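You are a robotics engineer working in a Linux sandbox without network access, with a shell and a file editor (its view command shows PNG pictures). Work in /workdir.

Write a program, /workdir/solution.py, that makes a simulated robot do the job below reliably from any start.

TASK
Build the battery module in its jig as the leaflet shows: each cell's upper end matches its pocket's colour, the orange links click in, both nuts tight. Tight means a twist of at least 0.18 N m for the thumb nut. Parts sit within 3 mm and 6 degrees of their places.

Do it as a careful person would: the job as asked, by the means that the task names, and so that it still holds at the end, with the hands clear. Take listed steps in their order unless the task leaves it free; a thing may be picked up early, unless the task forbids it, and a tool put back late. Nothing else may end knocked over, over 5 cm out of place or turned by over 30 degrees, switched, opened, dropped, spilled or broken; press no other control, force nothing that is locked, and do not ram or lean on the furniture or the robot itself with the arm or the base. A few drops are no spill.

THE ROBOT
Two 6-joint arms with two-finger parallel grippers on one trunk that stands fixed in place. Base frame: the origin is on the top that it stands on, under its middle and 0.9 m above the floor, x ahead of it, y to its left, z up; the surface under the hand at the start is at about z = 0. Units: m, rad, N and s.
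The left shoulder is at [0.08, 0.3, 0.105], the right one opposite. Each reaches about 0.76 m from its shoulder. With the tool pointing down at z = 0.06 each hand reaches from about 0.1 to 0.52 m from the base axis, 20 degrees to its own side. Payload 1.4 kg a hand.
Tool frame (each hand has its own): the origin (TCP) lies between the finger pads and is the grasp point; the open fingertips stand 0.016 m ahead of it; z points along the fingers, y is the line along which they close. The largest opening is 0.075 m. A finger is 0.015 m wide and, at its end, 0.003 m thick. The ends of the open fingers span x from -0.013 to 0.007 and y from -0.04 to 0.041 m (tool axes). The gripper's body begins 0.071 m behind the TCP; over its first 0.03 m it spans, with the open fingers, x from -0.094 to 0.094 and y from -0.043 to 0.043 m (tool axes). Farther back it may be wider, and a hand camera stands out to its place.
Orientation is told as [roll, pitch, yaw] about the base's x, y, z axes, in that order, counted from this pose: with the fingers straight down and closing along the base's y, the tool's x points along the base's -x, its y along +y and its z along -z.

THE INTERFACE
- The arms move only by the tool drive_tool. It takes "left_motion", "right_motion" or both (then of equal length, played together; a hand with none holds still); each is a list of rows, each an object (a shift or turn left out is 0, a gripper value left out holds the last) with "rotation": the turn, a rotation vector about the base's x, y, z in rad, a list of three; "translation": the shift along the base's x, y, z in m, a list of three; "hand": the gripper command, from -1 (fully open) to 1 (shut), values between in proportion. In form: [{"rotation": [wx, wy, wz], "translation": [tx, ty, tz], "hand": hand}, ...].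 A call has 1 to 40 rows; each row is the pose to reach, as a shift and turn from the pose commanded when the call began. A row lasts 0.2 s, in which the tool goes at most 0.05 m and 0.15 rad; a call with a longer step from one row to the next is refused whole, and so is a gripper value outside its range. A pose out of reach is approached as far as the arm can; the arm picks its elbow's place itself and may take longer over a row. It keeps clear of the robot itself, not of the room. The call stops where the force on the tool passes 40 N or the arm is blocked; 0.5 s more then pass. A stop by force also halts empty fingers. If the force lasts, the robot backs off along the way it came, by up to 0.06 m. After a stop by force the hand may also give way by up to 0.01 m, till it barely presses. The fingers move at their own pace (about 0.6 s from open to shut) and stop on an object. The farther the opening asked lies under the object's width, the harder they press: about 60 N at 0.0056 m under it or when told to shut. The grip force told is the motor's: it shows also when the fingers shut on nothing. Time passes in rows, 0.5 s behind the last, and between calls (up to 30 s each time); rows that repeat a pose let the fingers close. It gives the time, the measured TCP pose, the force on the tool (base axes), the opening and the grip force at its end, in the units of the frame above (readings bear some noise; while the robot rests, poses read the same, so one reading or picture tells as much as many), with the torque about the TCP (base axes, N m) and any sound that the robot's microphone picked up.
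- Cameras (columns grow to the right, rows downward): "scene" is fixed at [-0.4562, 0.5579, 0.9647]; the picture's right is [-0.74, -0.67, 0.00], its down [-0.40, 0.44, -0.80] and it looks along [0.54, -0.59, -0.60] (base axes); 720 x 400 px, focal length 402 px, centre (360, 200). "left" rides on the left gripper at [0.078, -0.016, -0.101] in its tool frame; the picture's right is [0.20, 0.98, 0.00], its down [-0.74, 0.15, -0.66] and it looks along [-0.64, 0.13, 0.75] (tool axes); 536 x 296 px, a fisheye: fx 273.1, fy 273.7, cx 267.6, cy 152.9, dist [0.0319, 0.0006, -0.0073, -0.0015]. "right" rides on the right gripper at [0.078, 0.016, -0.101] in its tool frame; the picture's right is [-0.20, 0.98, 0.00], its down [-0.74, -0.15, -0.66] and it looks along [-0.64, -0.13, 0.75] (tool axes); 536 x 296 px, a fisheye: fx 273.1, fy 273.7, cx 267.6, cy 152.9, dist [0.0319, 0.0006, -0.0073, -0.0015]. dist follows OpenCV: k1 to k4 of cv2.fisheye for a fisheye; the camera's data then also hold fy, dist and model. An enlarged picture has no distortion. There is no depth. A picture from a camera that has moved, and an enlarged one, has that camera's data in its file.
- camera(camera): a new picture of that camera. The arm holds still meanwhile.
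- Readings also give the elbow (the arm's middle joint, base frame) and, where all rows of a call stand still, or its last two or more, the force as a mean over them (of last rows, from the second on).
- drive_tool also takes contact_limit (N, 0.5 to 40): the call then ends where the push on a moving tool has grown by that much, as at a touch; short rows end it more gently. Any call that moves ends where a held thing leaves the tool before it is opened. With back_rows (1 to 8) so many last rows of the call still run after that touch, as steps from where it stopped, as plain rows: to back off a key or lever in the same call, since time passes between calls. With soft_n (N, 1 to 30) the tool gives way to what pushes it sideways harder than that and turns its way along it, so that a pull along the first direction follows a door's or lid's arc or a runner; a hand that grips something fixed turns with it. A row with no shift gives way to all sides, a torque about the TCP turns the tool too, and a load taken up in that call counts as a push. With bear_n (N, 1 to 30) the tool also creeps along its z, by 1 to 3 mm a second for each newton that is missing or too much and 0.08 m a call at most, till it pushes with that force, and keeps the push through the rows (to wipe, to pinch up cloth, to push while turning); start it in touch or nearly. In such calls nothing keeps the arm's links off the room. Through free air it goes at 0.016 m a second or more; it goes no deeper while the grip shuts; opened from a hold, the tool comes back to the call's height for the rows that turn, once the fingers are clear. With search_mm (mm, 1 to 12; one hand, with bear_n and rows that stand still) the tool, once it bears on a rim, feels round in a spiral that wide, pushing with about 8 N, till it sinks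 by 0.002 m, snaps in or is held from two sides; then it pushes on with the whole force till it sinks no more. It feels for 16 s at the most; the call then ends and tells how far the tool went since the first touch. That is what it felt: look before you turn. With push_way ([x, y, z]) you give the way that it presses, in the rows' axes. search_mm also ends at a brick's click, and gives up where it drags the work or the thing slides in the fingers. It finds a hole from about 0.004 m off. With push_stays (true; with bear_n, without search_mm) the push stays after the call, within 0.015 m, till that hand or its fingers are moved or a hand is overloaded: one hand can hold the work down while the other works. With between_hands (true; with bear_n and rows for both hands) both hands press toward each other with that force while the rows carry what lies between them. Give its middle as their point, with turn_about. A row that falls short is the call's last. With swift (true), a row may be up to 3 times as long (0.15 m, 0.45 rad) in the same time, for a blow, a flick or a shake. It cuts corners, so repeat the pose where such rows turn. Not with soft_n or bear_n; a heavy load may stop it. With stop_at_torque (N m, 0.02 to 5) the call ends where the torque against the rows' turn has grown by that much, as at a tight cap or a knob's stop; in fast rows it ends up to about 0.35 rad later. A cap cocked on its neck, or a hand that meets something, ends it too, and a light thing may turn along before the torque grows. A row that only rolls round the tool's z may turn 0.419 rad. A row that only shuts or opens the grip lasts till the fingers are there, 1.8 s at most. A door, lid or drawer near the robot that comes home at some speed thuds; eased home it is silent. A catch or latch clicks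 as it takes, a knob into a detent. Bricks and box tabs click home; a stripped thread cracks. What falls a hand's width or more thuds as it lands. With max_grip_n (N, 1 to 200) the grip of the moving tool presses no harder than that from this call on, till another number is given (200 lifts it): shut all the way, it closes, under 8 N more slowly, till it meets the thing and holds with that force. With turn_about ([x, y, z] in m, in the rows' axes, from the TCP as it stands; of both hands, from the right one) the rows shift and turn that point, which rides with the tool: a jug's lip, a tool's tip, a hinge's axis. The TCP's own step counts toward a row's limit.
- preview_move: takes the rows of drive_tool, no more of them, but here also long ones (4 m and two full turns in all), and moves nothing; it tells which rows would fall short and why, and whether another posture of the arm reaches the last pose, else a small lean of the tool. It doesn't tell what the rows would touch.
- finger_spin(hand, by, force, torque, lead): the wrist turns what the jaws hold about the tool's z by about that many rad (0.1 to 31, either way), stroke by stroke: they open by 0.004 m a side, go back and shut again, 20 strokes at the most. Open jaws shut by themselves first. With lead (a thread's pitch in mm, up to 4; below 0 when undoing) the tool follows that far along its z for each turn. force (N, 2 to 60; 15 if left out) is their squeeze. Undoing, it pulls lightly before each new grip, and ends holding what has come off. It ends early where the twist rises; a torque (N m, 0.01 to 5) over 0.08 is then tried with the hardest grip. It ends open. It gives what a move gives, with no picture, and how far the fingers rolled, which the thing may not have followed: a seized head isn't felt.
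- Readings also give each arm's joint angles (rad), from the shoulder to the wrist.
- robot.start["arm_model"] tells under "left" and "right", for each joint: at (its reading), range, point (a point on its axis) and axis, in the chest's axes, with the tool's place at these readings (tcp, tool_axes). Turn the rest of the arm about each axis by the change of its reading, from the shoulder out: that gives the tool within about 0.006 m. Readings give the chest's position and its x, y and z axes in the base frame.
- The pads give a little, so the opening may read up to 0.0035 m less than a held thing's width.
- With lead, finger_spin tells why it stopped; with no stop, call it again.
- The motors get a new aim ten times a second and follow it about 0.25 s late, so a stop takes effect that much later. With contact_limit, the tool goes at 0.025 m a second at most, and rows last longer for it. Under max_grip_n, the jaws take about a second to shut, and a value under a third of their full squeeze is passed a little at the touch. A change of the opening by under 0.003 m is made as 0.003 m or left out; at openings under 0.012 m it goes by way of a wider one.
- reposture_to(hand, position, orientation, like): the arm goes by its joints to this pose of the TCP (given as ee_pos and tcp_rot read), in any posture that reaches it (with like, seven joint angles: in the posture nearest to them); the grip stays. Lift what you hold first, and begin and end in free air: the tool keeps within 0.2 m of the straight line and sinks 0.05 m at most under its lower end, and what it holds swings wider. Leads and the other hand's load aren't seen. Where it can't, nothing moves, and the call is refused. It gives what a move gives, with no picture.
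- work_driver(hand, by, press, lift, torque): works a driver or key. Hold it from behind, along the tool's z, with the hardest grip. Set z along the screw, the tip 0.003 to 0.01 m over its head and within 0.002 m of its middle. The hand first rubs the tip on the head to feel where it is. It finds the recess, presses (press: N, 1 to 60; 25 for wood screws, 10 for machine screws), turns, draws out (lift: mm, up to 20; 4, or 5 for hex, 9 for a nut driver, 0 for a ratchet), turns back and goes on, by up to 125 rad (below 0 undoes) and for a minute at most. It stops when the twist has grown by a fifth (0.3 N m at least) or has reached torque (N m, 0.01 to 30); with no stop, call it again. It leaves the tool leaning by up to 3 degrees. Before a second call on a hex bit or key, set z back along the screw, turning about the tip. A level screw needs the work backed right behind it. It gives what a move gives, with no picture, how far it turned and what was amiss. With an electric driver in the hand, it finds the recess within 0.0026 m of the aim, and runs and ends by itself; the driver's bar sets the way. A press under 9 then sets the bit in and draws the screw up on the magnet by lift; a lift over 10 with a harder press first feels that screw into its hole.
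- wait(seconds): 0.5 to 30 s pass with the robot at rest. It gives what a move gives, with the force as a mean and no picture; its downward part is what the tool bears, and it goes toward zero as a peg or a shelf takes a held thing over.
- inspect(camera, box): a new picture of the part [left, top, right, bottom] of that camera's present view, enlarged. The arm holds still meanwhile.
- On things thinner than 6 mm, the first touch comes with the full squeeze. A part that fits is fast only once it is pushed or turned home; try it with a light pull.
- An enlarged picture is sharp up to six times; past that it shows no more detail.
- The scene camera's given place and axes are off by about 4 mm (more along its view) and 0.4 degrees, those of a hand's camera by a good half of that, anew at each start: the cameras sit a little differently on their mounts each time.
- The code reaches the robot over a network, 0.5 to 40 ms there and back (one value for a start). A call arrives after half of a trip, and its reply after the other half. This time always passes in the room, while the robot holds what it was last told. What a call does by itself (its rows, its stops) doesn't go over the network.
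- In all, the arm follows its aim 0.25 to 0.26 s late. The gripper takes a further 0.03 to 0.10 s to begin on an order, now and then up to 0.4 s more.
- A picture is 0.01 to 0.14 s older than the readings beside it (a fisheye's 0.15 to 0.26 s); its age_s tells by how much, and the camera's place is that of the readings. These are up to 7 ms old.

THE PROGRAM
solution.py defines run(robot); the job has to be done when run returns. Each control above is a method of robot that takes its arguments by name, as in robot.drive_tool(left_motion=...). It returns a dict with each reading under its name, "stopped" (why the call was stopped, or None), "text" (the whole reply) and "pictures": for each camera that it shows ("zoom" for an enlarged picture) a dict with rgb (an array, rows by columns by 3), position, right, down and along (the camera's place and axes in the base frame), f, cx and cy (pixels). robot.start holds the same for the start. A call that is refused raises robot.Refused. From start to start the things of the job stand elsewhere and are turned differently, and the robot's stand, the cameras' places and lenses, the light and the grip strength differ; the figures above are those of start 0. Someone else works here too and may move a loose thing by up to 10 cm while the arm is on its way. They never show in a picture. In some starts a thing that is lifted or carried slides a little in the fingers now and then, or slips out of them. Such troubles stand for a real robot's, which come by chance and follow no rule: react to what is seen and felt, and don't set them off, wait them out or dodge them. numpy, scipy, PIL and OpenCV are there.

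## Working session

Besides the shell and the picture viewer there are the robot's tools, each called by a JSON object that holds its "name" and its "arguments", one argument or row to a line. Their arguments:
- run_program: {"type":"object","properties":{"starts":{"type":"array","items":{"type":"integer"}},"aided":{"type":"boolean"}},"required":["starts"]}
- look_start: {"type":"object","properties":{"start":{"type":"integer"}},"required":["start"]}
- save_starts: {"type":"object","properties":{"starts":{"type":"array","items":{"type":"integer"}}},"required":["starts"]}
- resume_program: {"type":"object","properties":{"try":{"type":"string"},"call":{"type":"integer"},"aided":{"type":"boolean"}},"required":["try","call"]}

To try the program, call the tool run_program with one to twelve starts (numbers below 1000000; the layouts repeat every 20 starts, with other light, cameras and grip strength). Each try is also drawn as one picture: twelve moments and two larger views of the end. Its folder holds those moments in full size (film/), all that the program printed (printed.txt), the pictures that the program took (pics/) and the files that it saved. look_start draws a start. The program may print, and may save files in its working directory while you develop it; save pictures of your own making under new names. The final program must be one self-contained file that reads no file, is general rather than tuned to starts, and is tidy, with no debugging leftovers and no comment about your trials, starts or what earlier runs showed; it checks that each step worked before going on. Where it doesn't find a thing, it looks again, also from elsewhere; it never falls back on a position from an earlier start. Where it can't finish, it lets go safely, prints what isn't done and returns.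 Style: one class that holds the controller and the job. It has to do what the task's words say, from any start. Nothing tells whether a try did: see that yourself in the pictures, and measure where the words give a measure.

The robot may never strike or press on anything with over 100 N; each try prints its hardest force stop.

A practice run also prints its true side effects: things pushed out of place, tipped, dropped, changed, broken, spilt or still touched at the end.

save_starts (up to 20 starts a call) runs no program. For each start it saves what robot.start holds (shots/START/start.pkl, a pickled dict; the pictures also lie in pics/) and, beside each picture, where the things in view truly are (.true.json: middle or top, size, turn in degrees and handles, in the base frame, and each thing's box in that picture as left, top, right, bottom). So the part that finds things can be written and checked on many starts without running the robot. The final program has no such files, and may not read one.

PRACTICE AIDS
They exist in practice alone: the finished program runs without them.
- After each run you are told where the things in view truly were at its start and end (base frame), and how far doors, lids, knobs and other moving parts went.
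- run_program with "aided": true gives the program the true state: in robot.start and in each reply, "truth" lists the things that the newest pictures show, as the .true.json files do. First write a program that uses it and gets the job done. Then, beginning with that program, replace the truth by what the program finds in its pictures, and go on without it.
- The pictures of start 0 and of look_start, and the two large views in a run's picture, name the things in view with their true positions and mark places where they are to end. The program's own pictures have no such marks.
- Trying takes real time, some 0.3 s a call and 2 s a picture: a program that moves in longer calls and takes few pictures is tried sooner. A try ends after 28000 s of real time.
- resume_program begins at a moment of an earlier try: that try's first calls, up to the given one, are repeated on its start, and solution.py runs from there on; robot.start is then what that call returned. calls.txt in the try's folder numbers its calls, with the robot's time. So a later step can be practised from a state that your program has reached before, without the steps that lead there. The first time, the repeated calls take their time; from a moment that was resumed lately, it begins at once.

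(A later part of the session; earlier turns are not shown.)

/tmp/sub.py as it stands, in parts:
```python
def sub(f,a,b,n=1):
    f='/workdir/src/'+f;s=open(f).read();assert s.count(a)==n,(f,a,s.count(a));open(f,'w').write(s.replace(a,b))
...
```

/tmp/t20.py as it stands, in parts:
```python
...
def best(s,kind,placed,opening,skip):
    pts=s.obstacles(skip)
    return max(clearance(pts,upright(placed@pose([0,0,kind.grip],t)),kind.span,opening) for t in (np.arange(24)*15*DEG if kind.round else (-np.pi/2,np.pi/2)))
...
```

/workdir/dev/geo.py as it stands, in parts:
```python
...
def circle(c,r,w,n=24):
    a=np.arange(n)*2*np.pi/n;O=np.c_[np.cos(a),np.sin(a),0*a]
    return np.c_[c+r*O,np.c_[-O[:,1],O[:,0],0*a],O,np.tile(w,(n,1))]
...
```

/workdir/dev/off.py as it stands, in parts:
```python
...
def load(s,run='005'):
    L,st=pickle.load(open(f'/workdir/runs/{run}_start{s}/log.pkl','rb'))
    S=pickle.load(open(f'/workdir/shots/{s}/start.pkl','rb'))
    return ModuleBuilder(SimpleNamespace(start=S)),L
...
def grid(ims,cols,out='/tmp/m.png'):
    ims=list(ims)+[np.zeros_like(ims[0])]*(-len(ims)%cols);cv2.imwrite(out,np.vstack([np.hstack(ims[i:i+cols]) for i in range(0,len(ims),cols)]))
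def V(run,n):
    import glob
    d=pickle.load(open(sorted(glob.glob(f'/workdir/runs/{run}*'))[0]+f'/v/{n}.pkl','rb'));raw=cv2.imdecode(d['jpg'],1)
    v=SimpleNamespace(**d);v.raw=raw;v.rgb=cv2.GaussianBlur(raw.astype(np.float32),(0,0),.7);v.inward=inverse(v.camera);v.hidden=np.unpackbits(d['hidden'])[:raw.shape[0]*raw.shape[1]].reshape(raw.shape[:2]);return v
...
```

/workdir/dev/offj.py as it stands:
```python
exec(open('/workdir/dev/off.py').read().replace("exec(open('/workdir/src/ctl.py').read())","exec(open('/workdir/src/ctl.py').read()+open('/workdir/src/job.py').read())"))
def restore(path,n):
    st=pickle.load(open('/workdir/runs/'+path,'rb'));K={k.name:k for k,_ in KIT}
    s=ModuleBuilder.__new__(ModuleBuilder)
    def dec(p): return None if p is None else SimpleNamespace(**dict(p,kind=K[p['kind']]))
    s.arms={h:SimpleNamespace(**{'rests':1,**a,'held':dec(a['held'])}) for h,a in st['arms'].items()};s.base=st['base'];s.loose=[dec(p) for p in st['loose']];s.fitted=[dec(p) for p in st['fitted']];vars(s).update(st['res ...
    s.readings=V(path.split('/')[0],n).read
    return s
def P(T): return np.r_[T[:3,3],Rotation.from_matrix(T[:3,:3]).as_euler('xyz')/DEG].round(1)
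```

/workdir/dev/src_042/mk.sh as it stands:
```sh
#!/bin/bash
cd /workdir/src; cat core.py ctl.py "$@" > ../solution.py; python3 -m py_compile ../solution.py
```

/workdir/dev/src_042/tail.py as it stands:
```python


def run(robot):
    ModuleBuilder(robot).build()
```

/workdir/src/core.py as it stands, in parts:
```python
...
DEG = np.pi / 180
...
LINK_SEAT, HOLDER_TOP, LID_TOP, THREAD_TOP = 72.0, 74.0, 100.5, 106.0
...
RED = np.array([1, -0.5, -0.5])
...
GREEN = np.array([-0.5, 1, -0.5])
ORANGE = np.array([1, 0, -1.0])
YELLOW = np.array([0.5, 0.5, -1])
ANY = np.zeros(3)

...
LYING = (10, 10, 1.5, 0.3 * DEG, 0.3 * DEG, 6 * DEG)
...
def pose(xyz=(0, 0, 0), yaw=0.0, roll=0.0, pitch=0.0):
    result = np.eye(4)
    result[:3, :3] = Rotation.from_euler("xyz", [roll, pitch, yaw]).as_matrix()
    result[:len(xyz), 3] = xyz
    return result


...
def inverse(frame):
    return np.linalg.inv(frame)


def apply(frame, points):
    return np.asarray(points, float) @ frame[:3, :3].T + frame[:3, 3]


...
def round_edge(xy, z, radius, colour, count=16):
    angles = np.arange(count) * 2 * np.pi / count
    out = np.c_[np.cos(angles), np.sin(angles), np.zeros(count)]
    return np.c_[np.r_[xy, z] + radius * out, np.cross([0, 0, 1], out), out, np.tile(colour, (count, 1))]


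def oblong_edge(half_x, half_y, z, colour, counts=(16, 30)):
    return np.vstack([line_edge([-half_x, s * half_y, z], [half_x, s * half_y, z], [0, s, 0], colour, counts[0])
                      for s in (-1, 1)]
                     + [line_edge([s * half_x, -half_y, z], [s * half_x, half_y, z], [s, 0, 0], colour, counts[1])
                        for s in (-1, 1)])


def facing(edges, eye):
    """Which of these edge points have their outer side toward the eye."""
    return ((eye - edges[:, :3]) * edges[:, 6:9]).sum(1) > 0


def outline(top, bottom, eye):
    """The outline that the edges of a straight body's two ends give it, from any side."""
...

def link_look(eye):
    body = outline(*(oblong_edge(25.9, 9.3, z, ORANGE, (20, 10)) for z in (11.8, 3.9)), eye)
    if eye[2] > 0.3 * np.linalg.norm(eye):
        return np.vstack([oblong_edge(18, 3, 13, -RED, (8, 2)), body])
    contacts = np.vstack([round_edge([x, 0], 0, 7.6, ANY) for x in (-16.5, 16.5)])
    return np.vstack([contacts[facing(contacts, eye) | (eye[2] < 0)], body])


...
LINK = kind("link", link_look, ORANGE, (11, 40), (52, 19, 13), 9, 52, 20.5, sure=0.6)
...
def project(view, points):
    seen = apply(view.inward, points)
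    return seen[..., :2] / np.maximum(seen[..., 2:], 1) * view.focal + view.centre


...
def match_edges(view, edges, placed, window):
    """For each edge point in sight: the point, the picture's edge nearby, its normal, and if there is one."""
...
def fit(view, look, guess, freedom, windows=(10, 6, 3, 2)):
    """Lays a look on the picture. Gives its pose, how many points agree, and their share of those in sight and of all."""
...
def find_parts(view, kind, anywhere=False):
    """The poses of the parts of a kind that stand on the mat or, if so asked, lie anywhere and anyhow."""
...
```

```bash
cd /workdir; sed -n 51,60p dev/off.py; cat > /tmp/q2.py <<'EOF'
exec(open('/workdir/dev/offj.py').read())
ims=[]
for run,n in [('045_start28',101),('045_start28',139),('045_start28',156),('045_start3',125)]:
    v=V(run,n);rel=pose([0,0,-LINK.grip],np.pi/2)
    fr=(2, 2, 1.5, 3 * DEG, 3 * DEG, 2 * DEG)
    f=fit(v,link_look,v.hand@rel,fr);print(n,v.tag,f.count,f.share,P(inverse(v.hand)@f.pose))
    L=max([t for t in v.truth if 'link' in t['name']],key=lambda t:t['centre'][2]);B=[t for t in v.truth if 'holder' in t['name']][0]
    print(L,B, P(f.pose),P(v.base))
    E=link_look(apply(inverse(f.pose),v.camera[:3,3]));Pp,q,nn,ok=match_edges(v,E,f.pose,3);u=project(v,apply(f.pose,Pp));miss=np.abs(((u-q)*nn).sum(1))
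    c=project(v,apply(f.pose,[0,0,8])).astype(int);sc=4
    im=cv2.resize(v.raw[c[1]-55:c[1]+55,c[0]-80:c[0]+80,::-1],None,fx=sc,fy=sc,interpolation=cv2.INTER_CUBIC)
    for a,o,m in zip(u,ok,miss): cv2.circle(im,tuple(((a-c+[80,55]+.5)*sc).astype(int)),2,(0,255,0) if o and m<1.2 else (255,0,0),-1)
    ims.append(im)
grid(ims,2)
EOF
python3 /tmp/q2.py
```

```text
    c=(u.mean(0)*sc).astype(int);v.rgb=v.raw;im=draw(v,sc=sc)
    for a,o,m in zip(u,ok,miss):cv2.circle(im,tuple(((a+.5)*sc).astype(int)),1,(0,255,0) if o and m<1.2 else (0,255,255),-1)
    im=cv2.copyMakeBorder(im,999,999,999,999,0);c+=999;im=im[c[1]-half[1]:c[1]+half[1],c[0]-half[0]:c[0]+half[0]].copy()
    cv2.putText(im,f'{n}: {f.count} {f.share:.2f}',(3,14),0,.45,(255,0,255),1);return im
101 insert_link 43 0.7413793103448276 [  0.9   0.1 -19.6  -0.1  -0.6  90. ]
{'name': 'cell link', 'centre': [0.255, 0.071, 0.097], 'size': [0.019, 0.052, 0.013], 'yaw': -90.0, 'tilt': 0, 'foot_top_z': [0.091, 0.104]} {'name': 'upper cell holder', 'centre': [0.256, 0.127, 0.08], 'size': [0.19, 0.06, 0.012], 'yaw': -90.0, 'tilt': 0, 'foot_top_z': [0.074, 0.086]} [257.4  72.5  89.8  -0.1  -0.6   0.6] [257.3 129.6  12.1  -0.1  -0.3   0.2]
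139 insert_link 33 0.559322033898305 [  1.   -0.3 -21.3   1.7   1.2  90.4]
{'name': 'cell link', 'centre': [0.256, 0.127, 0.098], 'size': [0.019, 0.052, 0.013], 'yaw': -90.0, 'tilt': 0, 'foot_top_z': [0.091, 0.105]} {'name': 'upper cell holder', 'centre': [0.256, 0.127, 0.08], 'size': [0.19, 0.06, 0.012], 'yaw': -90.0, 'tilt': 0, 'foot_top_z': [0.074, 0.086]} [256.8 129.3  88.9   1.7   1.1   0.6] [257.7 130.2  12.2  -0.2  -0.1   0.5]
156 insert_link 34 0.5862068965517241 [  1.   -0.3 -20.1  -0.1   1.1  90.4]
{'name': 'cell link', 'centre': [0.257, 0.128, 0.097], 'size': [0.019, 0.052, 0.013], 'yaw': -90.0, 'tilt': 0, 'foot_top_z': [0.09, 0.104]} {'name': 'upper cell holder', 'centre': [0.256, 0.127, 0.08], 'size': [0.19, 0.06, 0.012], 'yaw': -90.0, 'tilt': 0, 'foot_top_z': [0.074, 0.086]} [257.  129.   88.8  -0.1   1.2   0.9] [257.4 129.7  11.9  -0.2  -0.1   0.6]
125 insert_link 54 0.9310344827586207 [ -0.7   0.2 -20.9   0.2  -0.6  90.3]
{'name': 'cell link', 'centre': [0.256, 0.127, 0.097], 'size': [0.019, 0.052, 0.013], 'yaw': -89.0, 'tilt': 1, 'foot_top_z': [0.09, 0.104]} {'name': 'upper cell holder', 'centre': [0.256, 0.126, 0.08], 'size': [0.19, 0.06, 0.012], 'yaw': -90.0, 'tilt': 0, 'foot_top_z': [0.074, 0.086]} [245.  122.6  90.3   0.   -0.4   0.5] [244.9 122.   12.4  -0.3  -0.2  -0.2]
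```

View /tmp/m.png

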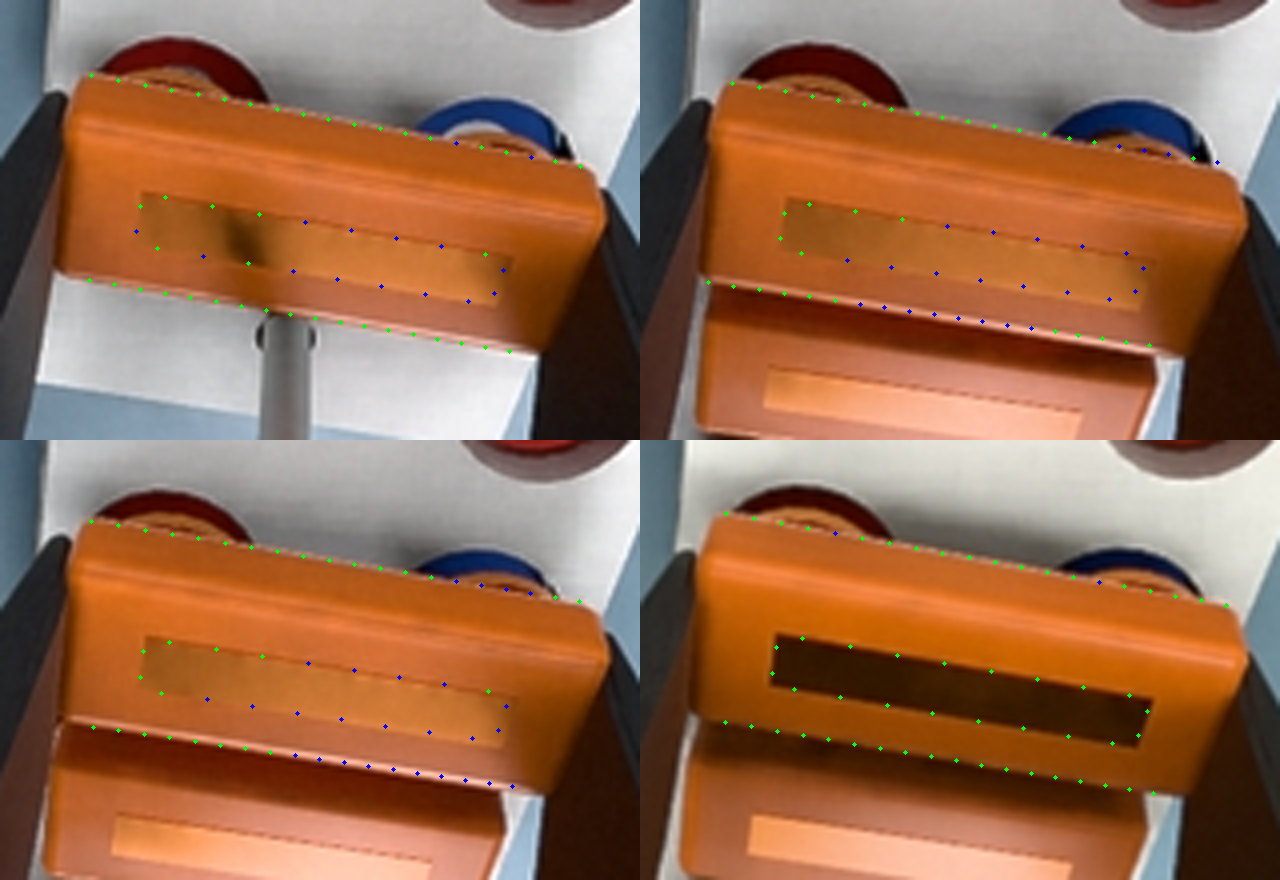

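```bash
cd /workdir; ls -d runs/*/v | sed 's/runs.//; s/_start.*//' | uniq -c | tr '\n' ' '; cat > /tmp/q3.py <<'EOF'
exec(open('/workdir/dev/offj.py').read())
import glob,re
def mk(lab,bod):
    def look(eye):
        body = outline(*(oblong_edge(25.9, 9.3, z, bod, (20, 10)) for z in (11.8, 3.9)), eye)
        if eye[2] > 0.3 * np.linalg.norm(eye):
            return np.vstack([oblong_edge(18, 3, 13, lab, (8, 2)), body])
        contacts = np.vstack([round_edge([x, 0], 0, 7.6, ANY) for x in (-16.5, 16.5)])
        return np.vstack([contacts[facing(contacts, eye) | (eye[2] < 0)], body])
    return look
LOOKS={'old':mk(-RED,ORANGE),'any':mk(ANY,ORANGE),'anyany':mk(ANY,ANY)}
def gauge(v,look,rel):
    fr=(2, 2, 1.5, 3 * DEG, 3 * DEG, 2 * DEG);best=fit(v,look,v.hand@rel,fr);s0=best.share;alt=0
    slides = [pose([x, 0, z], pitch=pitch * DEG) for x, z, pitch in itertools.product((-5, 0, 5), (0, -4, -8, -12), (-14, -7, 0, 7, 14))]
    if best.share<.75:
        o=max((fit(v,look,v.hand@s@rel,fr) for s in slides),key=lambda f:f.count)
        if o.count>1.2*best.count: best=o;alt=1
    return best,s0,alt
if __name__=='__main__':
  for d in sorted(glob.glob('/workdir/runs/0[34][0-9]_*/v')):
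    run=d.split('/')[-2];ns=sorted({int(m[1])-1 for l in open(d[:-1]+'dev.txt') if 'fit gauge' in l for m in [re.search(r' p(\d+)\]',l)]})
    R={k:[] for k in LOOKS}
    for n in ns:
        try: dd=pickle.load(open(f'{d}/{n}.pkl','rb'))
        except Exception: continue
        if dd['tag']!='insert_link' or not 48<1000*dd['read'][dd['h']+'_width']<54: continue
        v=V(run+'/..' if 0 else run,n)
        for k,look in LOOKS.items():
            f,s0,alt=gauge(v,look,pose([0,0,-LINK.grip],np.pi/2));p=P(inverse(v.hand)@f.pose);R[k].append([s0,alt,p[0],p[2]+LINK.grip,p[3]])
    if R['old']: print(run[:13].ljust(13),len(R['old']),*[f"| {k} sh {np.min(np.array(r)[:,0]):.2f}/{np.mean(np.array(r)[:,0]):.2f} alt {int(np.sum(np.array(r)[:,1]))} roll {np.mean(np.array(r)[:,4]):.1f}±{np.std(np.array(r)[:,4]):.1f}" for k,r in R.items()],flush=True)
EOF
timeout 570 python3 /tmp/q3.py
```

```text
      1 007       1 008       1 009       1 010       1 011       1 012       1 013       1 014       1 015       1 016       1 017       1 018       1 019       1 020       1 021       1 022       4 023       6 024       3 025       1 026       6 027       1 028       1 029       1 030       1 031       1 032       1 033       4 034       1 035      10 036      10 037       4 039       6 042       4 043       4 044       4 045 030_start31   4 | old sh 0.93/0.95 alt 0 roll 0.5±0.7 | any sh 0.88/0.92 alt 0 roll 0.4±0.6 | anyany sh 0.91/0.94 alt 0 roll 0.1±0.4
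031_start31   1 | old sh 0.92/0.92 alt 0 roll 0.4±0.0 | any sh 0.85/0.85 alt 0 roll 0.1±0.0 | anyany sh 0.95/0.95 alt 0 roll 0.1±0.0
035_start124  6 | old sh 0.81/0.88 alt 0 roll 0.9±0.6 | any sh 0.86/0.88 alt 0 roll 0.5±0.6 | anyany sh 0.40/0.80 alt 1 roll -0.5±1.0Traceback (most recent call last):
  File "/tmp/q3.py", line 21, in <module>
    run=d.split('/')[-2];ns=sorted({int(m[1])-1 for l in open(d[:-1]+'dev.txt') if 'fit gauge' in l for m in [re.search(r' p(\d+)\]',l)]})
                                                         ~~~~^^^^^^^^^^^^^^^^^^
FileNotFoundError: [Errno 2] No such file or directory: '/workdir/runs/036_start125/dev.txt'
```

```bash
cd /workdir; sed -i "s#glob.glob('/workdir/runs/0\[34\]\[0-9\]_\*/v')#[x[:-7]+'v' for x in glob.glob('/workdir/runs/0[234][0-9]_*/dev.txt')]#" /tmp/q3.py; timeout 570 python3 /tmp/q3.py
```

```text
023_start0    5 | old sh 0.91/0.95 alt 0 roll -0.1±0.3 | any sh 0.90/0.94 alt 0 roll -0.5±0.3 | anyany sh 0.93/0.96 alt 0 roll -0.4±0.3
024_start1    5 | old sh 0.84/0.92 alt 0 roll -0.2±1.6 | any sh 0.86/0.92 alt 0 roll -0.9±1.7 | anyany sh 0.86/0.91 alt 0 roll -1.0±1.7
024_start3    6 | old sh 0.88/0.92 alt 0 roll 0.2±0.3 | any sh 0.90/0.92 alt 0 roll -0.1±0.3 | anyany sh 0.86/0.93 alt 0 roll -0.1±0.3
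024_start4    5 | old sh 0.86/0.89 alt 0 roll 0.5±0.4 | any sh 0.88/0.91 alt 0 roll 0.0±0.5 | anyany sh 0.91/0.92 alt 0 roll 0.4±0.3
024_start5    4 | old sh 0.86/0.88 alt 0 roll 0.5±1.0 | any sh 0.86/0.87 alt 0 roll -0.1±0.9 | anyany sh 0.86/0.90 alt 0 roll 0.3±0.9
024_start6    5 | old sh 0.85/0.89 alt 0 roll 0.5±0.8 | any sh 0.81/0.88 alt 0 roll 0.3±0.8 | anyany sh 0.86/0.90 alt 0 roll -0.1±0.7
024_start7    5 | old sh 0.90/0.92 alt 0 roll -0.1±0.4 | any sh 0.84/0.90 alt 0 roll -0.2±0.4 | anyany sh 0.88/0.92 alt 0 roll -0.2±0.3
025_start28   5 | old sh 0.60/0.67 alt 1 roll 2.2±2.4 | any sh 0.69/0.77 alt 2 roll -0.6±1.1 | anyany sh 0.79/0.87 alt 0 roll -0.6±0.8
025_start31   5 | old sh 0.91/0.94 alt 0 roll 0.6±0.7 | any sh 0.88/0.91 alt 0 roll 0.5±0.6 | anyany sh 0.93/0.95 alt 0 roll 0.1±0.3
025_start33   5 | old sh 0.86/0.91 alt 0 roll 0.4±1.4 | any sh 0.86/0.90 alt 0 roll -0.1±1.4 | anyany sh 0.90/0.92 alt 0 roll -0.3±1.2
027_start114  5 | old sh 0.86/0.90 alt 0 roll -0.1±0.9 | any sh 0.86/0.90 alt 0 roll -0.6±0.9 | anyany sh 0.82/0.88 alt 0 roll -0.6±0.8
027_start115  25 | old sh 0.20/0.60 alt 12 roll 4.4±9.2 | any sh 0.31/0.66 alt 9 roll 1.6±8.6 | anyany sh 0.45/0.83 alt 7 roll 0.5±6.5
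027_start116  6 | old sh 0.78/0.87 alt 0 roll 0.2±0.7 | any sh 0.76/0.85 alt 0 roll -0.6±0.9 | anyany sh 0.83/0.86 alt 0 roll -1.2±0.7
027_start118  5 | old sh 0.88/0.92 alt 0 roll 0.5±0.7 | any sh 0.86/0.92 alt 0 roll 0.1±0.7 | anyany sh 0.43/0.81 alt 1 roll -0.4±1.3
027_start119  5 | old sh 0.90/0.92 alt 0 roll 0.1±0.4 | any sh 0.90/0.93 alt 0 roll -0.2±0.4 | anyany sh 0.88/0.92 alt 0 roll -0.2±0.4
030_start31   4 | old sh 0.93/0.95 alt 0 roll 0.5±0.7 | any sh 0.88/0.92 alt 0 roll 0.4±0.6 | anyany sh 0.91/0.94 alt 0 roll 0.1±0.4
031_start31   1 | old sh 0.92/0.92 alt 0 roll 0.4±0.0 | any sh 0.85/0.85 alt 0 roll 0.1±0.0 | anyany sh 0.95/0.95 alt 0 roll 0.1±0.0
035_start124  6 | old sh 0.81/0.88 alt 0 roll 0.9±0.6 | any sh 0.86/0.88 alt 0 roll 0.5±0.6 | anyany sh 0.40/0.80 alt 1 roll -0.5±1.0
039_start1    5 | old sh 0.90/0.94 alt 0 roll 0.4±0.5 | any sh 0.86/0.93 alt 0 roll -0.2±0.8 | anyany sh 0.90/0.92 alt 0 roll -0.4±0.5
039_start154  5 | old sh 0.90/0.93 alt 0 roll 0.1±0.7 | any sh 0.90/0.93 alt 0 roll -0.1±0.8 | anyany sh 0.90/0.92 alt 0 roll -0.5±0.4
039_start156  5 | old sh 0.86/0.89 alt 0 roll -0.5±0.6 | any sh 0.88/0.91 alt 0 roll -1.5±0.5 | anyany sh 0.60/0.85 alt 1 roll -1.1±0.4
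039_start159  5 | old sh 0.91/0.96 alt 0 roll -0.2±0.9 | any sh 0.91/0.94 alt 0 roll -0.7±0.7 | anyany sh 0.91/0.94 alt 0 roll -0.8±0.8
045_start10   5 | old sh 0.83/0.86 alt 0 roll 0.4±0.7 | any sh 0.84/0.86 alt 0 roll 0.0±0.7 | anyany sh 0.86/0.90 alt 0 roll 0.1±0.5
045_start28   25 | old sh 0.21/0.67 alt 8 roll 3.8±2.0 | any sh 0.36/0.76 alt 5 roll 2.1±3.0 | anyany sh 0.53/0.88 alt 2 roll -1.3±1.2
045_start3    5 | old sh 0.92/0.95 alt 0 roll -0.3±1.2 | any sh 0.92/0.94 alt 0 roll -0.5±1.2 | anyany sh 0.20/0.79 alt 1 roll -0.8±1.2
045_start33   5 | old sh 0.90/0.92 alt 0 roll 0.8±0.7 | any sh 0.88/0.91 alt 0 roll 0.4±0.8 | anyany sh 0.90/0.91 alt 0 roll -0.1±0.5
```

```bash
cd /workdir; cat > /tmp/q4.py <<'EOF'
__name__='x';exec(open('/tmp/q3.py').read())
W=np.array([1,0,-.6]);W2=np.array([1,.3,-.8])
def two(a,b):
    def f(v,g,fr):
        r=fit(v,a,g,fr)
        return fit(v,b,r.pose,fr,(2,2)) if b else r
    return f
VAR={'any':two(mk(ANY,ORANGE),None),'w':two(mk(ANY,W),None),'w2':two(mk(ANY,W2),None),'old+p':two(mk(-RED,ORANGE),mk(ANY,ANY)),'w+p':two(mk(ANY,W),mk(ANY,ANY))}
fr=(2, 2, 1.5, 3 * DEG, 3 * DEG, 2 * DEG);rng=np.random.default_rng(0)
for d in sorted([x[:-7]+'v' for x in glob.glob('/workdir/runs/0[234][0-9]_*/dev.txt')]):
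    run=d.split('/')[-2];ns=sorted({int(m[1])-1 for l in open(d[:-1]+'dev.txt') if 'fit gauge' in l for m in [re.search(r' p(\d+)\]',l)]})
    R={k:[] for k in VAR}
    if run[:3] in('024','030','031') : continue
    for n in ns:
        dd=pickle.load(open(f'{d}/{n}.pkl','rb'))
        if dd['tag']!='insert_link' or not 48<1000*dd['read'][dd['h']+'_width']<54: continue
        v=V(run,n)
        for j in range(3):
          g=v.hand@pose([rng.normal()*.6,0,-LINK.grip+rng.normal()*.6],np.pi/2)
          for k,fn in VAR.items():
            f=fn(v,g,fr);p=P(inverse(v.hand)@f.pose);R[k].append([f.share,p[3]])
    if R['w']: print(run[:13].ljust(13),*[f"| {k} {np.percentile(np.array(r)[:,0],10):.2f}/{np.median(np.array(r)[:,0]):.2f} {np.mean(np.array(r)[:,1]):4.1f}±{np.std(np.array(r)[:,1]):.1f}" for k,r in R.items()],flush=True)
EOF
timeout 570 python3 /tmp/q4.py
```

```text
023_start0    | any 0.90/0.95 -0.5±0.4 | w 0.91/0.93 -0.3±0.4 | w2 0.90/0.93 -0.3±0.5 | old+p 0.93/0.97 -0.5±0.3 | w+p 0.93/0.95 -0.4±0.3
025_start28   | any 0.64/0.76  0.5±1.6 | w 0.87/0.93 -0.8±0.7 | w2 0.87/0.91 -0.8±0.7 | old+p 0.78/0.90  0.5±0.8 | w+p 0.87/0.91 -0.7±0.8
025_start31   | any 0.89/0.93  0.4±0.6 | w 0.88/0.91  0.5±0.8 | w2 0.86/0.90  0.5±0.9 | old+p 0.94/0.95  0.2±0.3 | w+p 0.90/0.95  0.3±0.3
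025_start33   | any 0.86/0.90 -0.1±1.4 | w 0.86/0.88  0.1±1.7 | w2 0.86/0.88  0.2±1.7 | old+p 0.89/0.91 -0.3±1.4 | w+p 0.88/0.91 -0.2±1.5
027_start114  | any 0.85/0.90 -0.5±0.8 | w 0.83/0.88 -0.3±1.0 | w2 0.80/0.88 -0.3±1.1 | old+p 0.84/0.88 -0.5±0.8 | w+p 0.85/0.88 -0.5±0.9
027_start115  | any 0.30/0.74  0.7±1.3 | w 0.36/0.64  1.2±1.8 | w2 0.33/0.66  1.5±2.0 | old+p 0.50/0.90  0.7±1.7 | w+p 0.53/0.91  1.2±2.1
027_start116  | any 0.77/0.84 -0.8±0.8 | w 0.79/0.85 -0.9±0.9 | w2 0.79/0.84 -0.9±1.1 | old+p 0.83/0.88 -1.0±0.9 | w+p 0.83/0.86 -1.1±0.9
027_start118  | any 0.89/0.92  0.1±0.7 | w 0.78/0.88  0.2±1.0 | w2 0.76/0.88  0.2±0.9 | old+p 0.82/0.91 -0.1±0.8 | w+p 0.83/0.91  0.1±0.8
027_start119  | any 0.90/0.91 -0.2±0.4 | w 0.84/0.91  0.1±0.9 | w2 0.84/0.90  0.2±1.1 | old+p 0.81/0.95 -0.3±0.4 | w+p 0.90/0.93 -0.1±0.4
035_start124  | any 0.85/0.86  0.5±0.6 | w 0.79/0.84  0.5±1.1 | w2 0.81/0.84  0.5±1.2 | old+p 0.81/0.88 -0.2±0.6 | w+p 0.84/0.88  0.0±0.7
039_start1    | any 0.89/0.93 -0.2±0.7 | w 0.90/0.91 -0.1±0.9 | w2 0.86/0.91 -0.1±1.0 | old+p 0.90/0.93 -0.2±0.7 | w+p 0.88/0.91 -0.2±0.7
039_start154  | any 0.89/0.95 -0.1±0.8 | w 0.88/0.91 -0.0±1.0 | w2 0.87/0.91  0.1±1.1 | old+p 0.90/0.91 -0.4±0.5 | w+p 0.89/0.91 -0.4±0.5
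039_start156  | any 0.86/0.91 -1.5±0.5 | w 0.89/0.91 -1.2±0.6 | w2 0.88/0.91 -1.2±0.6 | old+p 0.86/0.90 -1.4±0.4 | w+p 0.90/0.90 -1.2±0.3
039_start159  | any 0.91/0.95 -0.7±0.7 | w 0.86/0.93 -0.4±1.1 | w2 0.88/0.93 -0.4±1.2 | old+p 0.92/0.95 -1.0±1.1 | w+p 0.93/0.95 -0.9±1.1
045_start10   | any 0.83/0.84 -0.0±0.8 | w 0.82/0.86  0.2±0.9 | w2 0.83/0.84  0.2±0.9 | old+p 0.86/0.90  0.0±0.6 | w+p 0.88/0.90  0.2±0.6
045_start28   | any 0.63/0.79  1.0±1.5 | w 0.88/0.93 -1.2±0.9 | w2 0.88/0.91 -1.2±0.9 | old+p 0.70/0.86  0.2±1.0 | w+p 0.87/0.91 -1.4±1.2
045_start3    | any 0.91/0.95 -0.5±1.3 | w 0.90/0.91 -0.2±1.6 | w2 0.88/0.91 -0.2±1.7 | old+p 0.92/0.93 -0.6±1.4 | w+p 0.92/0.93 -0.5±1.4
045_start33   | any 0.88/0.91  0.5±0.7 | w 0.87/0.88  0.6±1.2 | w2 0.86/0.88  0.6±1.3 | old+p 0.90/0.91  0.1±0.6 | w+p 0.89/0.91  0.2±0.6
```

```bash
cd /workdir; cat > /tmp/q5.py <<'EOF'
__name__='x';exec(open('/tmp/q3.py').read())
run='027_start115';d=f'/workdir/runs/{run}/v'
ns=sorted({int(m[1])-1 for l in open(d[:-1]+'dev.txt') if 'fit gauge' in l for m in [re.search(r' p(\d+)\]',l)]});ims=[]
W=np.array([1,0,-.6]);fr=(2, 2, 1.5, 3 * DEG, 3 * DEG, 2 * DEG)
for n in ns:
    v=V(run,n)
    if v.tag!='insert_link' or not 48<1000*v.read[v.h+'_width']<54: continue
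    look=mk(ANY,W);f=fit(v,look,v.hand@pose([0,0,-LINK.grip],np.pi/2),fr)
    E=look(apply(inverse(f.pose),v.camera[:3,3]));Pp,q,nn,ok=match_edges(v,E,f.pose,3);u=project(v,apply(f.pose,Pp));miss=np.abs(((u-q)*nn).sum(1))
    c=project(v,apply(v.hand,[0,0,-12])).astype(int);sc=2
    im=cv2.resize(v.raw[c[1]-55:c[1]+55,c[0]-80:c[0]+80,::-1],None,fx=sc,fy=sc,interpolation=cv2.INTER_CUBIC)
    for a,o,m in zip(u,ok,miss): cv2.circle(im,tuple(((a-c+[80,55]+.5)*sc).astype(int)),1,(0,255,0) if o and m<1.2 else (255,0,0),-1)
    cv2.putText(im,f'{n}: {f.share:.2f}',(3,14),0,.45,(255,0,255),1);ims.append(im)
grid(ims[:12],4)
EOF
python3 /tmp/q5.py; cat runs/027_start115/printed.txt | cut -c1-300
```

```text
Stopped, since the link does not stay in the fingers or in its place. Not done: links, board, lid, nuts.
cpu 41 pics 196
```

View /tmp/m.png

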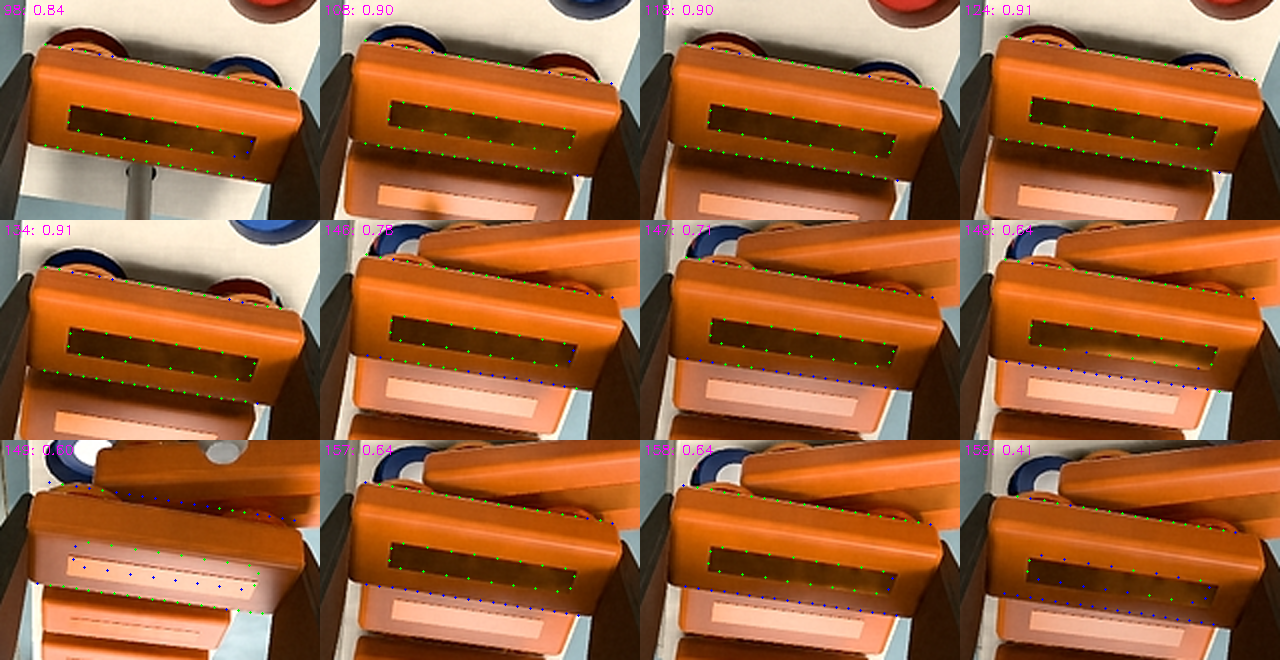

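```bash
cd /workdir; cat > /tmp/q6.py <<'EOF'
__name__='x';exec(open('/tmp/q3.py').read())
W=np.array([1,0,-.6]);VAR={'old':mk(-RED,ORANGE),'w':mk(ANY,W),'w7':mk(ANY,np.array([1,0,-.7]))}
rng=np.random.default_rng(0)
for d in sorted([x[:-7]+'v' for x in glob.glob('/workdir/runs/0[234][0-9]_*/dev.txt')]):
    run=d.split('/')[-2]
    if run[:3] not in('024','025','039','045'): continue
    L=open(d[:-1]+'dev.txt').read().split('\n');R={k:[] for k in VAR};Q={k:[] for k in VAR}
    ns=sorted({int(re.search(r' p(\d+)\]',l)[1])-1 for l in L if 'fit track' in l or 'noticed lin' in l})
    cnt=0
    for n in ns:
        dd=pickle.load(open(f'{d}/{n}.pkl','rb'))
        if not dd['truth']: continue
        links=[t for t in dd['truth'] if 'link' in t['name'] and t['tilt']<3]
        if dd['tag']=='let_go' and 64<1000*dd['read'][dd['h']+'_width']<68 and links:
            v=V(run,n);H=[t for t in v.truth if 'holder' in t['name']]
            t=max([t for t in links if t['centre'][2]>.08],key=lambda t:t['centre'][1],default=None)
            if not t or not H: continue
            rel=1000*(np.array(t['centre'])-H[0]['centre']);g=v.base@pose([0,28*round(rel[1]/28),LINK_SEAT])
            for k,look in VAR.items():
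                f=fit(v,look,g,LYING);e=apply(inverse(v.base),f.pose[:3,3])[:2]-rel[:2];R[k].append([f.share,*e])
        elif dd['tag'] in('take','survey') and links and cnt<8 and min(np.hypot(1000*t['centre'][0]-dd['hand'][0,3],1000*t['centre'][1]-dd['hand'][1,3]) for t in links if t['centre'][2]<.03 or len(links)==0 or 1)<80 and all(t['centre'][2]<.03 for t in links):
            v=V(run,n);cnt+=1
            for k,look in VAR.items():
                LINK.look=LINK.whole_look=look;Q[k].append(len(find_parts(v,LINK)))
    if R['w']: print(run[:12].ljust(12),*[f"| {k} {np.min(np.array(r)[:,0]):.2f}/{np.median(np.array(r)[:,0]):.2f} ey {np.mean(np.array(r)[:,2]):4.1f}±{np.std(np.array(r)[:,2]):.1f} n{sum(Q[k])}" for k,r in R.items()],flush=True)
EOF
timeout 570 python3 /tmp/q6.py
```

```text
025_start28  | old 0.12/0.12 ey -0.0±0.0 n18 | w 0.26/0.26 ey  1.9±0.0 n19 | w7 0.26/0.26 ey  1.8±0.0 n20
025_start31  | old 0.17/0.17 ey  1.5±0.0 n29 | w 0.26/0.26 ey -0.7±0.0 n29 | w7 0.30/0.30 ey -0.7±0.0 n29
025_start33  | old 0.00/0.00 ey  0.0±0.0 n20 | w 0.19/0.19 ey  1.6±0.0 n21 | w7 0.19/0.19 ey  1.6±0.0 n21
039_start1   | old 0.71/0.76 ey -0.3±0.3 n19 | w 0.88/0.89 ey  0.7±0.7 n20 | w7 0.90/0.93 ey  0.4±0.7 n20
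039_start154 | old 0.82/0.86 ey -1.4±0.5 n17 | w 0.85/0.90 ey -0.1±0.7 n20 | w7 0.89/0.93 ey -0.3±0.6 n19
039_start156 | old 0.78/0.80 ey -1.1±0.9 n21 | w 0.93/0.94 ey  0.1±0.9 n21 | w7 0.85/0.94 ey -0.3±0.9 n21
039_start159 | old 0.78/0.82 ey -0.5±0.3 n19 | w 0.91/0.94 ey  0.2±0.6 n20 | w7 0.94/0.95 ey -0.1±0.3 n20
045_start10  | old 0.65/0.83 ey -0.4±0.8 n29 | w 0.89/0.92 ey  0.5±0.6 n32 | w7 0.88/0.94 ey  0.4±0.6 n30
045_start28  | old 0.69/0.82 ey -0.8±0.7 n21 | w 0.91/0.95 ey  0.3±0.6 n23 | w7 0.93/0.96 ey -0.2±0.7 n23
045_start3   | old 0.85/0.85 ey -1.0±0.4 n25 | w 0.89/0.91 ey  0.2±0.6 n25 | w7 0.88/0.91 ey -0.3±0.9 n25
045_start33  | old 0.86/0.93 ey -1.1±0.7 n24 | w 0.84/0.94 ey -0.1±1.0 n24 | w7 0.88/0.95 ey -0.2±1.0 n24
```

```bash
cd /workdir/src; grep -n "ORANGE" core.py job.py | cut -c1-150; cat > /tmp/e3.py <<'EOF'
exec(open('/tmp/sub.py').read())
sub('core.py','''def link_look(eye):
    body = outline(*(oblong_edge(25.9, 9.3, z, ORANGE, (20, 10)) for z in (11.8, 3.9)), eye)''','''def link_look(eye):
    """The metal strip on top may shine or look dark, and the body may show against another link in the shade."""
    body = outline(*(oblong_edge(25.9, 9.3, z, LIT_ORANGE, (20, 10)) for z in (11.8, 3.9)), eye)''')
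sub('core.py','oblong_edge(18, 3, 13, -RED, (8, 2))','oblong_edge(18, 3, 13, ANY, (8, 2))')
sub('core.py','''ORANGE = np.array([1, 0, -1.0])
''','''ORANGE = np.array([1, 0, -1.0])
LIT_ORANGE = np.array([1, 0, -0.65])
''')
EOF
python3 /tmp/e3.py; sed -i "s/^VAR=.*/VAR={'new':two(link_look,None),'w':two(mk(ANY,W),None)}/" /tmp/q4.py; cd ..; timeout 500 python3 /tmp/q4.py
```

```text
core.py:63:ORANGE = np.array([1, 0, -1.0])
core.py:254:    body = outline(*(oblong_edge(25.9, 9.3, z, ORANGE, (20, 10)) for z in (11.8, 3.9)), eye)
core.py:297:LINK = kind("link", link_look, ORANGE, (11, 40), (52, 19, 13), 9, 52, 20.5, sure=0.6)
core.py:669:        ends = [(colours_at(view, apply(placed, round_edge([0, y], 19, 4, RED)[:, :3])) @ ORANGE).sum() for y in (-62, 62)]
023_start0    | new 0.90/0.95 -0.3±0.4 | w 0.91/0.93 -0.3±0.4
025_start28   | new 0.86/0.93 -0.8±0.7 | w 0.87/0.93 -0.8±0.7
025_start31   | new 0.88/0.91  0.5±0.8 | w 0.88/0.91  0.5±0.8
025_start33   | new 0.86/0.90  0.1±1.6 | w 0.86/0.88  0.1±1.7
027_start114  | new 0.83/0.88 -0.3±0.9 | w 0.83/0.88 -0.3±1.0
027_start115  | new 0.31/0.63  1.2±1.8 | w 0.36/0.64  1.2±1.8
027_start116  | new 0.82/0.86 -0.9±0.9 | w 0.79/0.85 -0.9±0.9
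027_start118  | new 0.79/0.86  0.2±0.8 | w 0.78/0.88  0.2±1.0
027_start119  | new 0.78/0.90  0.1±0.9 | w 0.84/0.91  0.1±0.9
035_start124  | new 0.78/0.84  0.5±1.0 | w 0.79/0.84  0.5±1.1
039_start1    | new 0.90/0.91 -0.0±0.8 | w 0.90/0.91 -0.1±0.9
039_start154  | new 0.89/0.91 -0.0±1.0 | w 0.88/0.91 -0.0±1.0
039_start156  | new 0.88/0.90 -1.2±0.6 | w 0.89/0.91 -1.2±0.6
039_start159  | new 0.87/0.93 -0.5±1.1 | w 0.86/0.93 -0.4±1.1
045_start10   | new 0.82/0.84  0.2±0.9 | w 0.82/0.86  0.2±0.9
045_start28   | new 0.88/0.91 -1.2±0.9 | w 0.88/0.93 -1.2±0.9
045_start3    | new 0.90/0.91 -0.2±1.5 | w 0.90/0.91 -0.2±1.6
045_start33   | new 0.87/0.88  0.6±1.2 | w 0.87/0.88  0.6±1.2
```

```bash
cd /workdir/src; ./mk.sh job.py tail.py; cd ..; cp -r src dev/src_046; python3 -m pyflakes solution.py 2>&1 | head; awk 'length>132{print FILENAME":"FNR": "length}' solution.py; wc solution.py; python3 - <<'EOF'
import re,ast
s=open('/workdir/solution.py').read();t=ast.parse(s)
names=set()
for n in ast.walk(t):
    if isinstance(n,ast.FunctionDef): names.add(n.name)
for n in t.body:
    if isinstance(n,ast.Assign):
        for x in ast.walk(n.targets[0]):
            if isinstance(x,ast.Name): names.add(x.id)
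print([n for n in names if len(re.findall(r'\b'+n+r'\b',s))<2])
print(max(len(l) for l in s.split('\n')), sum(len(l)>120 for l in s.split('\n')))
EOF
sed -n 110,200p src/core.py
```

```text
python3.13: No module named pyflakes
solution.py:591: 133
solution.py:1033: 133
solution.py:1440: 133
 1694 10975 88722 solution.py
['run', '__init__']
133 37


def raised(frame, height):
    return shifted(frame, [0, 0, height])


def at_height(frame, z):
    return raised(frame, z - frame[2, 3])


def yaw_of(frame):
    return np.arctan2(frame[1, 0], frame[0, 0])


def roll_of(frame):
    return np.arctan2(frame[2, 1], frame[2, 2])


def attitude(frame):
    """The roll in whole quarter turns at which a part at this pose would come to rest."""
    return round(roll_of(frame) / (np.pi / 2)) % 4 * np.pi / 2


def lean_of(frame):
    return np.arccos(np.clip(frame[2, 2], -1, 1))


def upright(frame):
    return pose(frame[:3, 3], yaw_of(frame))


def levelled(frame):
    """The pose set upright if it nearly is."""
    return upright(frame) if lean_of(frame) < 6 * DEG else frame


def between(start, end, stride, home_yaw):
    """Poses along the straight way from start to end, both included, that never face away from the home yaw."""
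    a, b = (np.r_[frame[:3, 3], Rotation.from_matrix((pose(yaw=-home_yaw) @ frame)[:3, :3]).as_euler("xyz")]
            for frame in (start, end))
    count = int(max(np.linalg.norm(b[:3] - a[:3]) / stride, np.linalg.norm(b[3:] - a[3:]) / 0.12)) + 2
    return [pose([x, y, z], yaw + home_yaw, roll, pitch) for x, y, z, roll, pitch, yaw in np.linspace(a, b, count)]


def distance(a, b):
    """Distance between two poses as seen from above."""
    return np.linalg.norm(a[:2, 3] - b[:2, 3])


# A part's look is a table of points on its edges. Each row holds the point, the edge's direction,
# the direction across it, and the colour weights under which the picture gets darker that way.

def line_edge(start, end, across, colour, count=8):
    start, end = np.array(start, float), np.array(end, float)
    along = (end - start) / np.linalg.norm(end - start)
    points = start + (np.arange(count)[:, None] + 0.5) / count * (end - start)
    return np.c_[points, np.tile(np.r_[along, across, colour], (count, 1))]


def round_edge(xy, z, radius, colour, count=16):
    angles = np.arange(count) * 2 * np.pi / count
    out = np.c_[np.cos(angles), np.sin(angles), np.zeros(count)]
    return np.c_[np.r_[xy, z] + radius * out, np.cross([0, 0, 1], out), out, np.tile(colour, (count, 1))]


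def oblong_edge(half_x, half_y, z, colour, counts=(16, 30)):
    return np.vstack([line_edge([-half_x, s * half_y, z], [half_x, s * half_y, z], [0, s, 0], colour, counts[0])
                      for s in (-1, 1)]
                     + [line_edge([s * half_x, -half_y, z], [s * half_x, half_y, z], [s, 0, 0], colour, counts[1])
                        for s in (-1, 1)])


def facing(edges, eye):
    """Which of these edge points have their outer side toward the eye."""
    return ((eye - edges[:, :3]) * edges[:, 6:9]).sum(1) > 0


def outline(top, bottom, eye):
    """The outline that the edges of a straight body's two ends give it, from any side."""
    rows = []
    for edges, up in ((top, 1), (bottom, -1)):
        edges = edges[facing(edges, eye) != (up * (eye[2] - edges[:, 2]) > 0)]
        edges[:, 8] = up
        rows.append(edges)
    return np.vstack(rows)


def rod_edge(xy, low, high, radius, eye, colour, count=8):
    """The two sides of an upright cylinder as seen from the eye."""
    sight = eye[:2] - xy
    turn = np.arccos(min(1, radius / np.linalg.norm(sight)))
```

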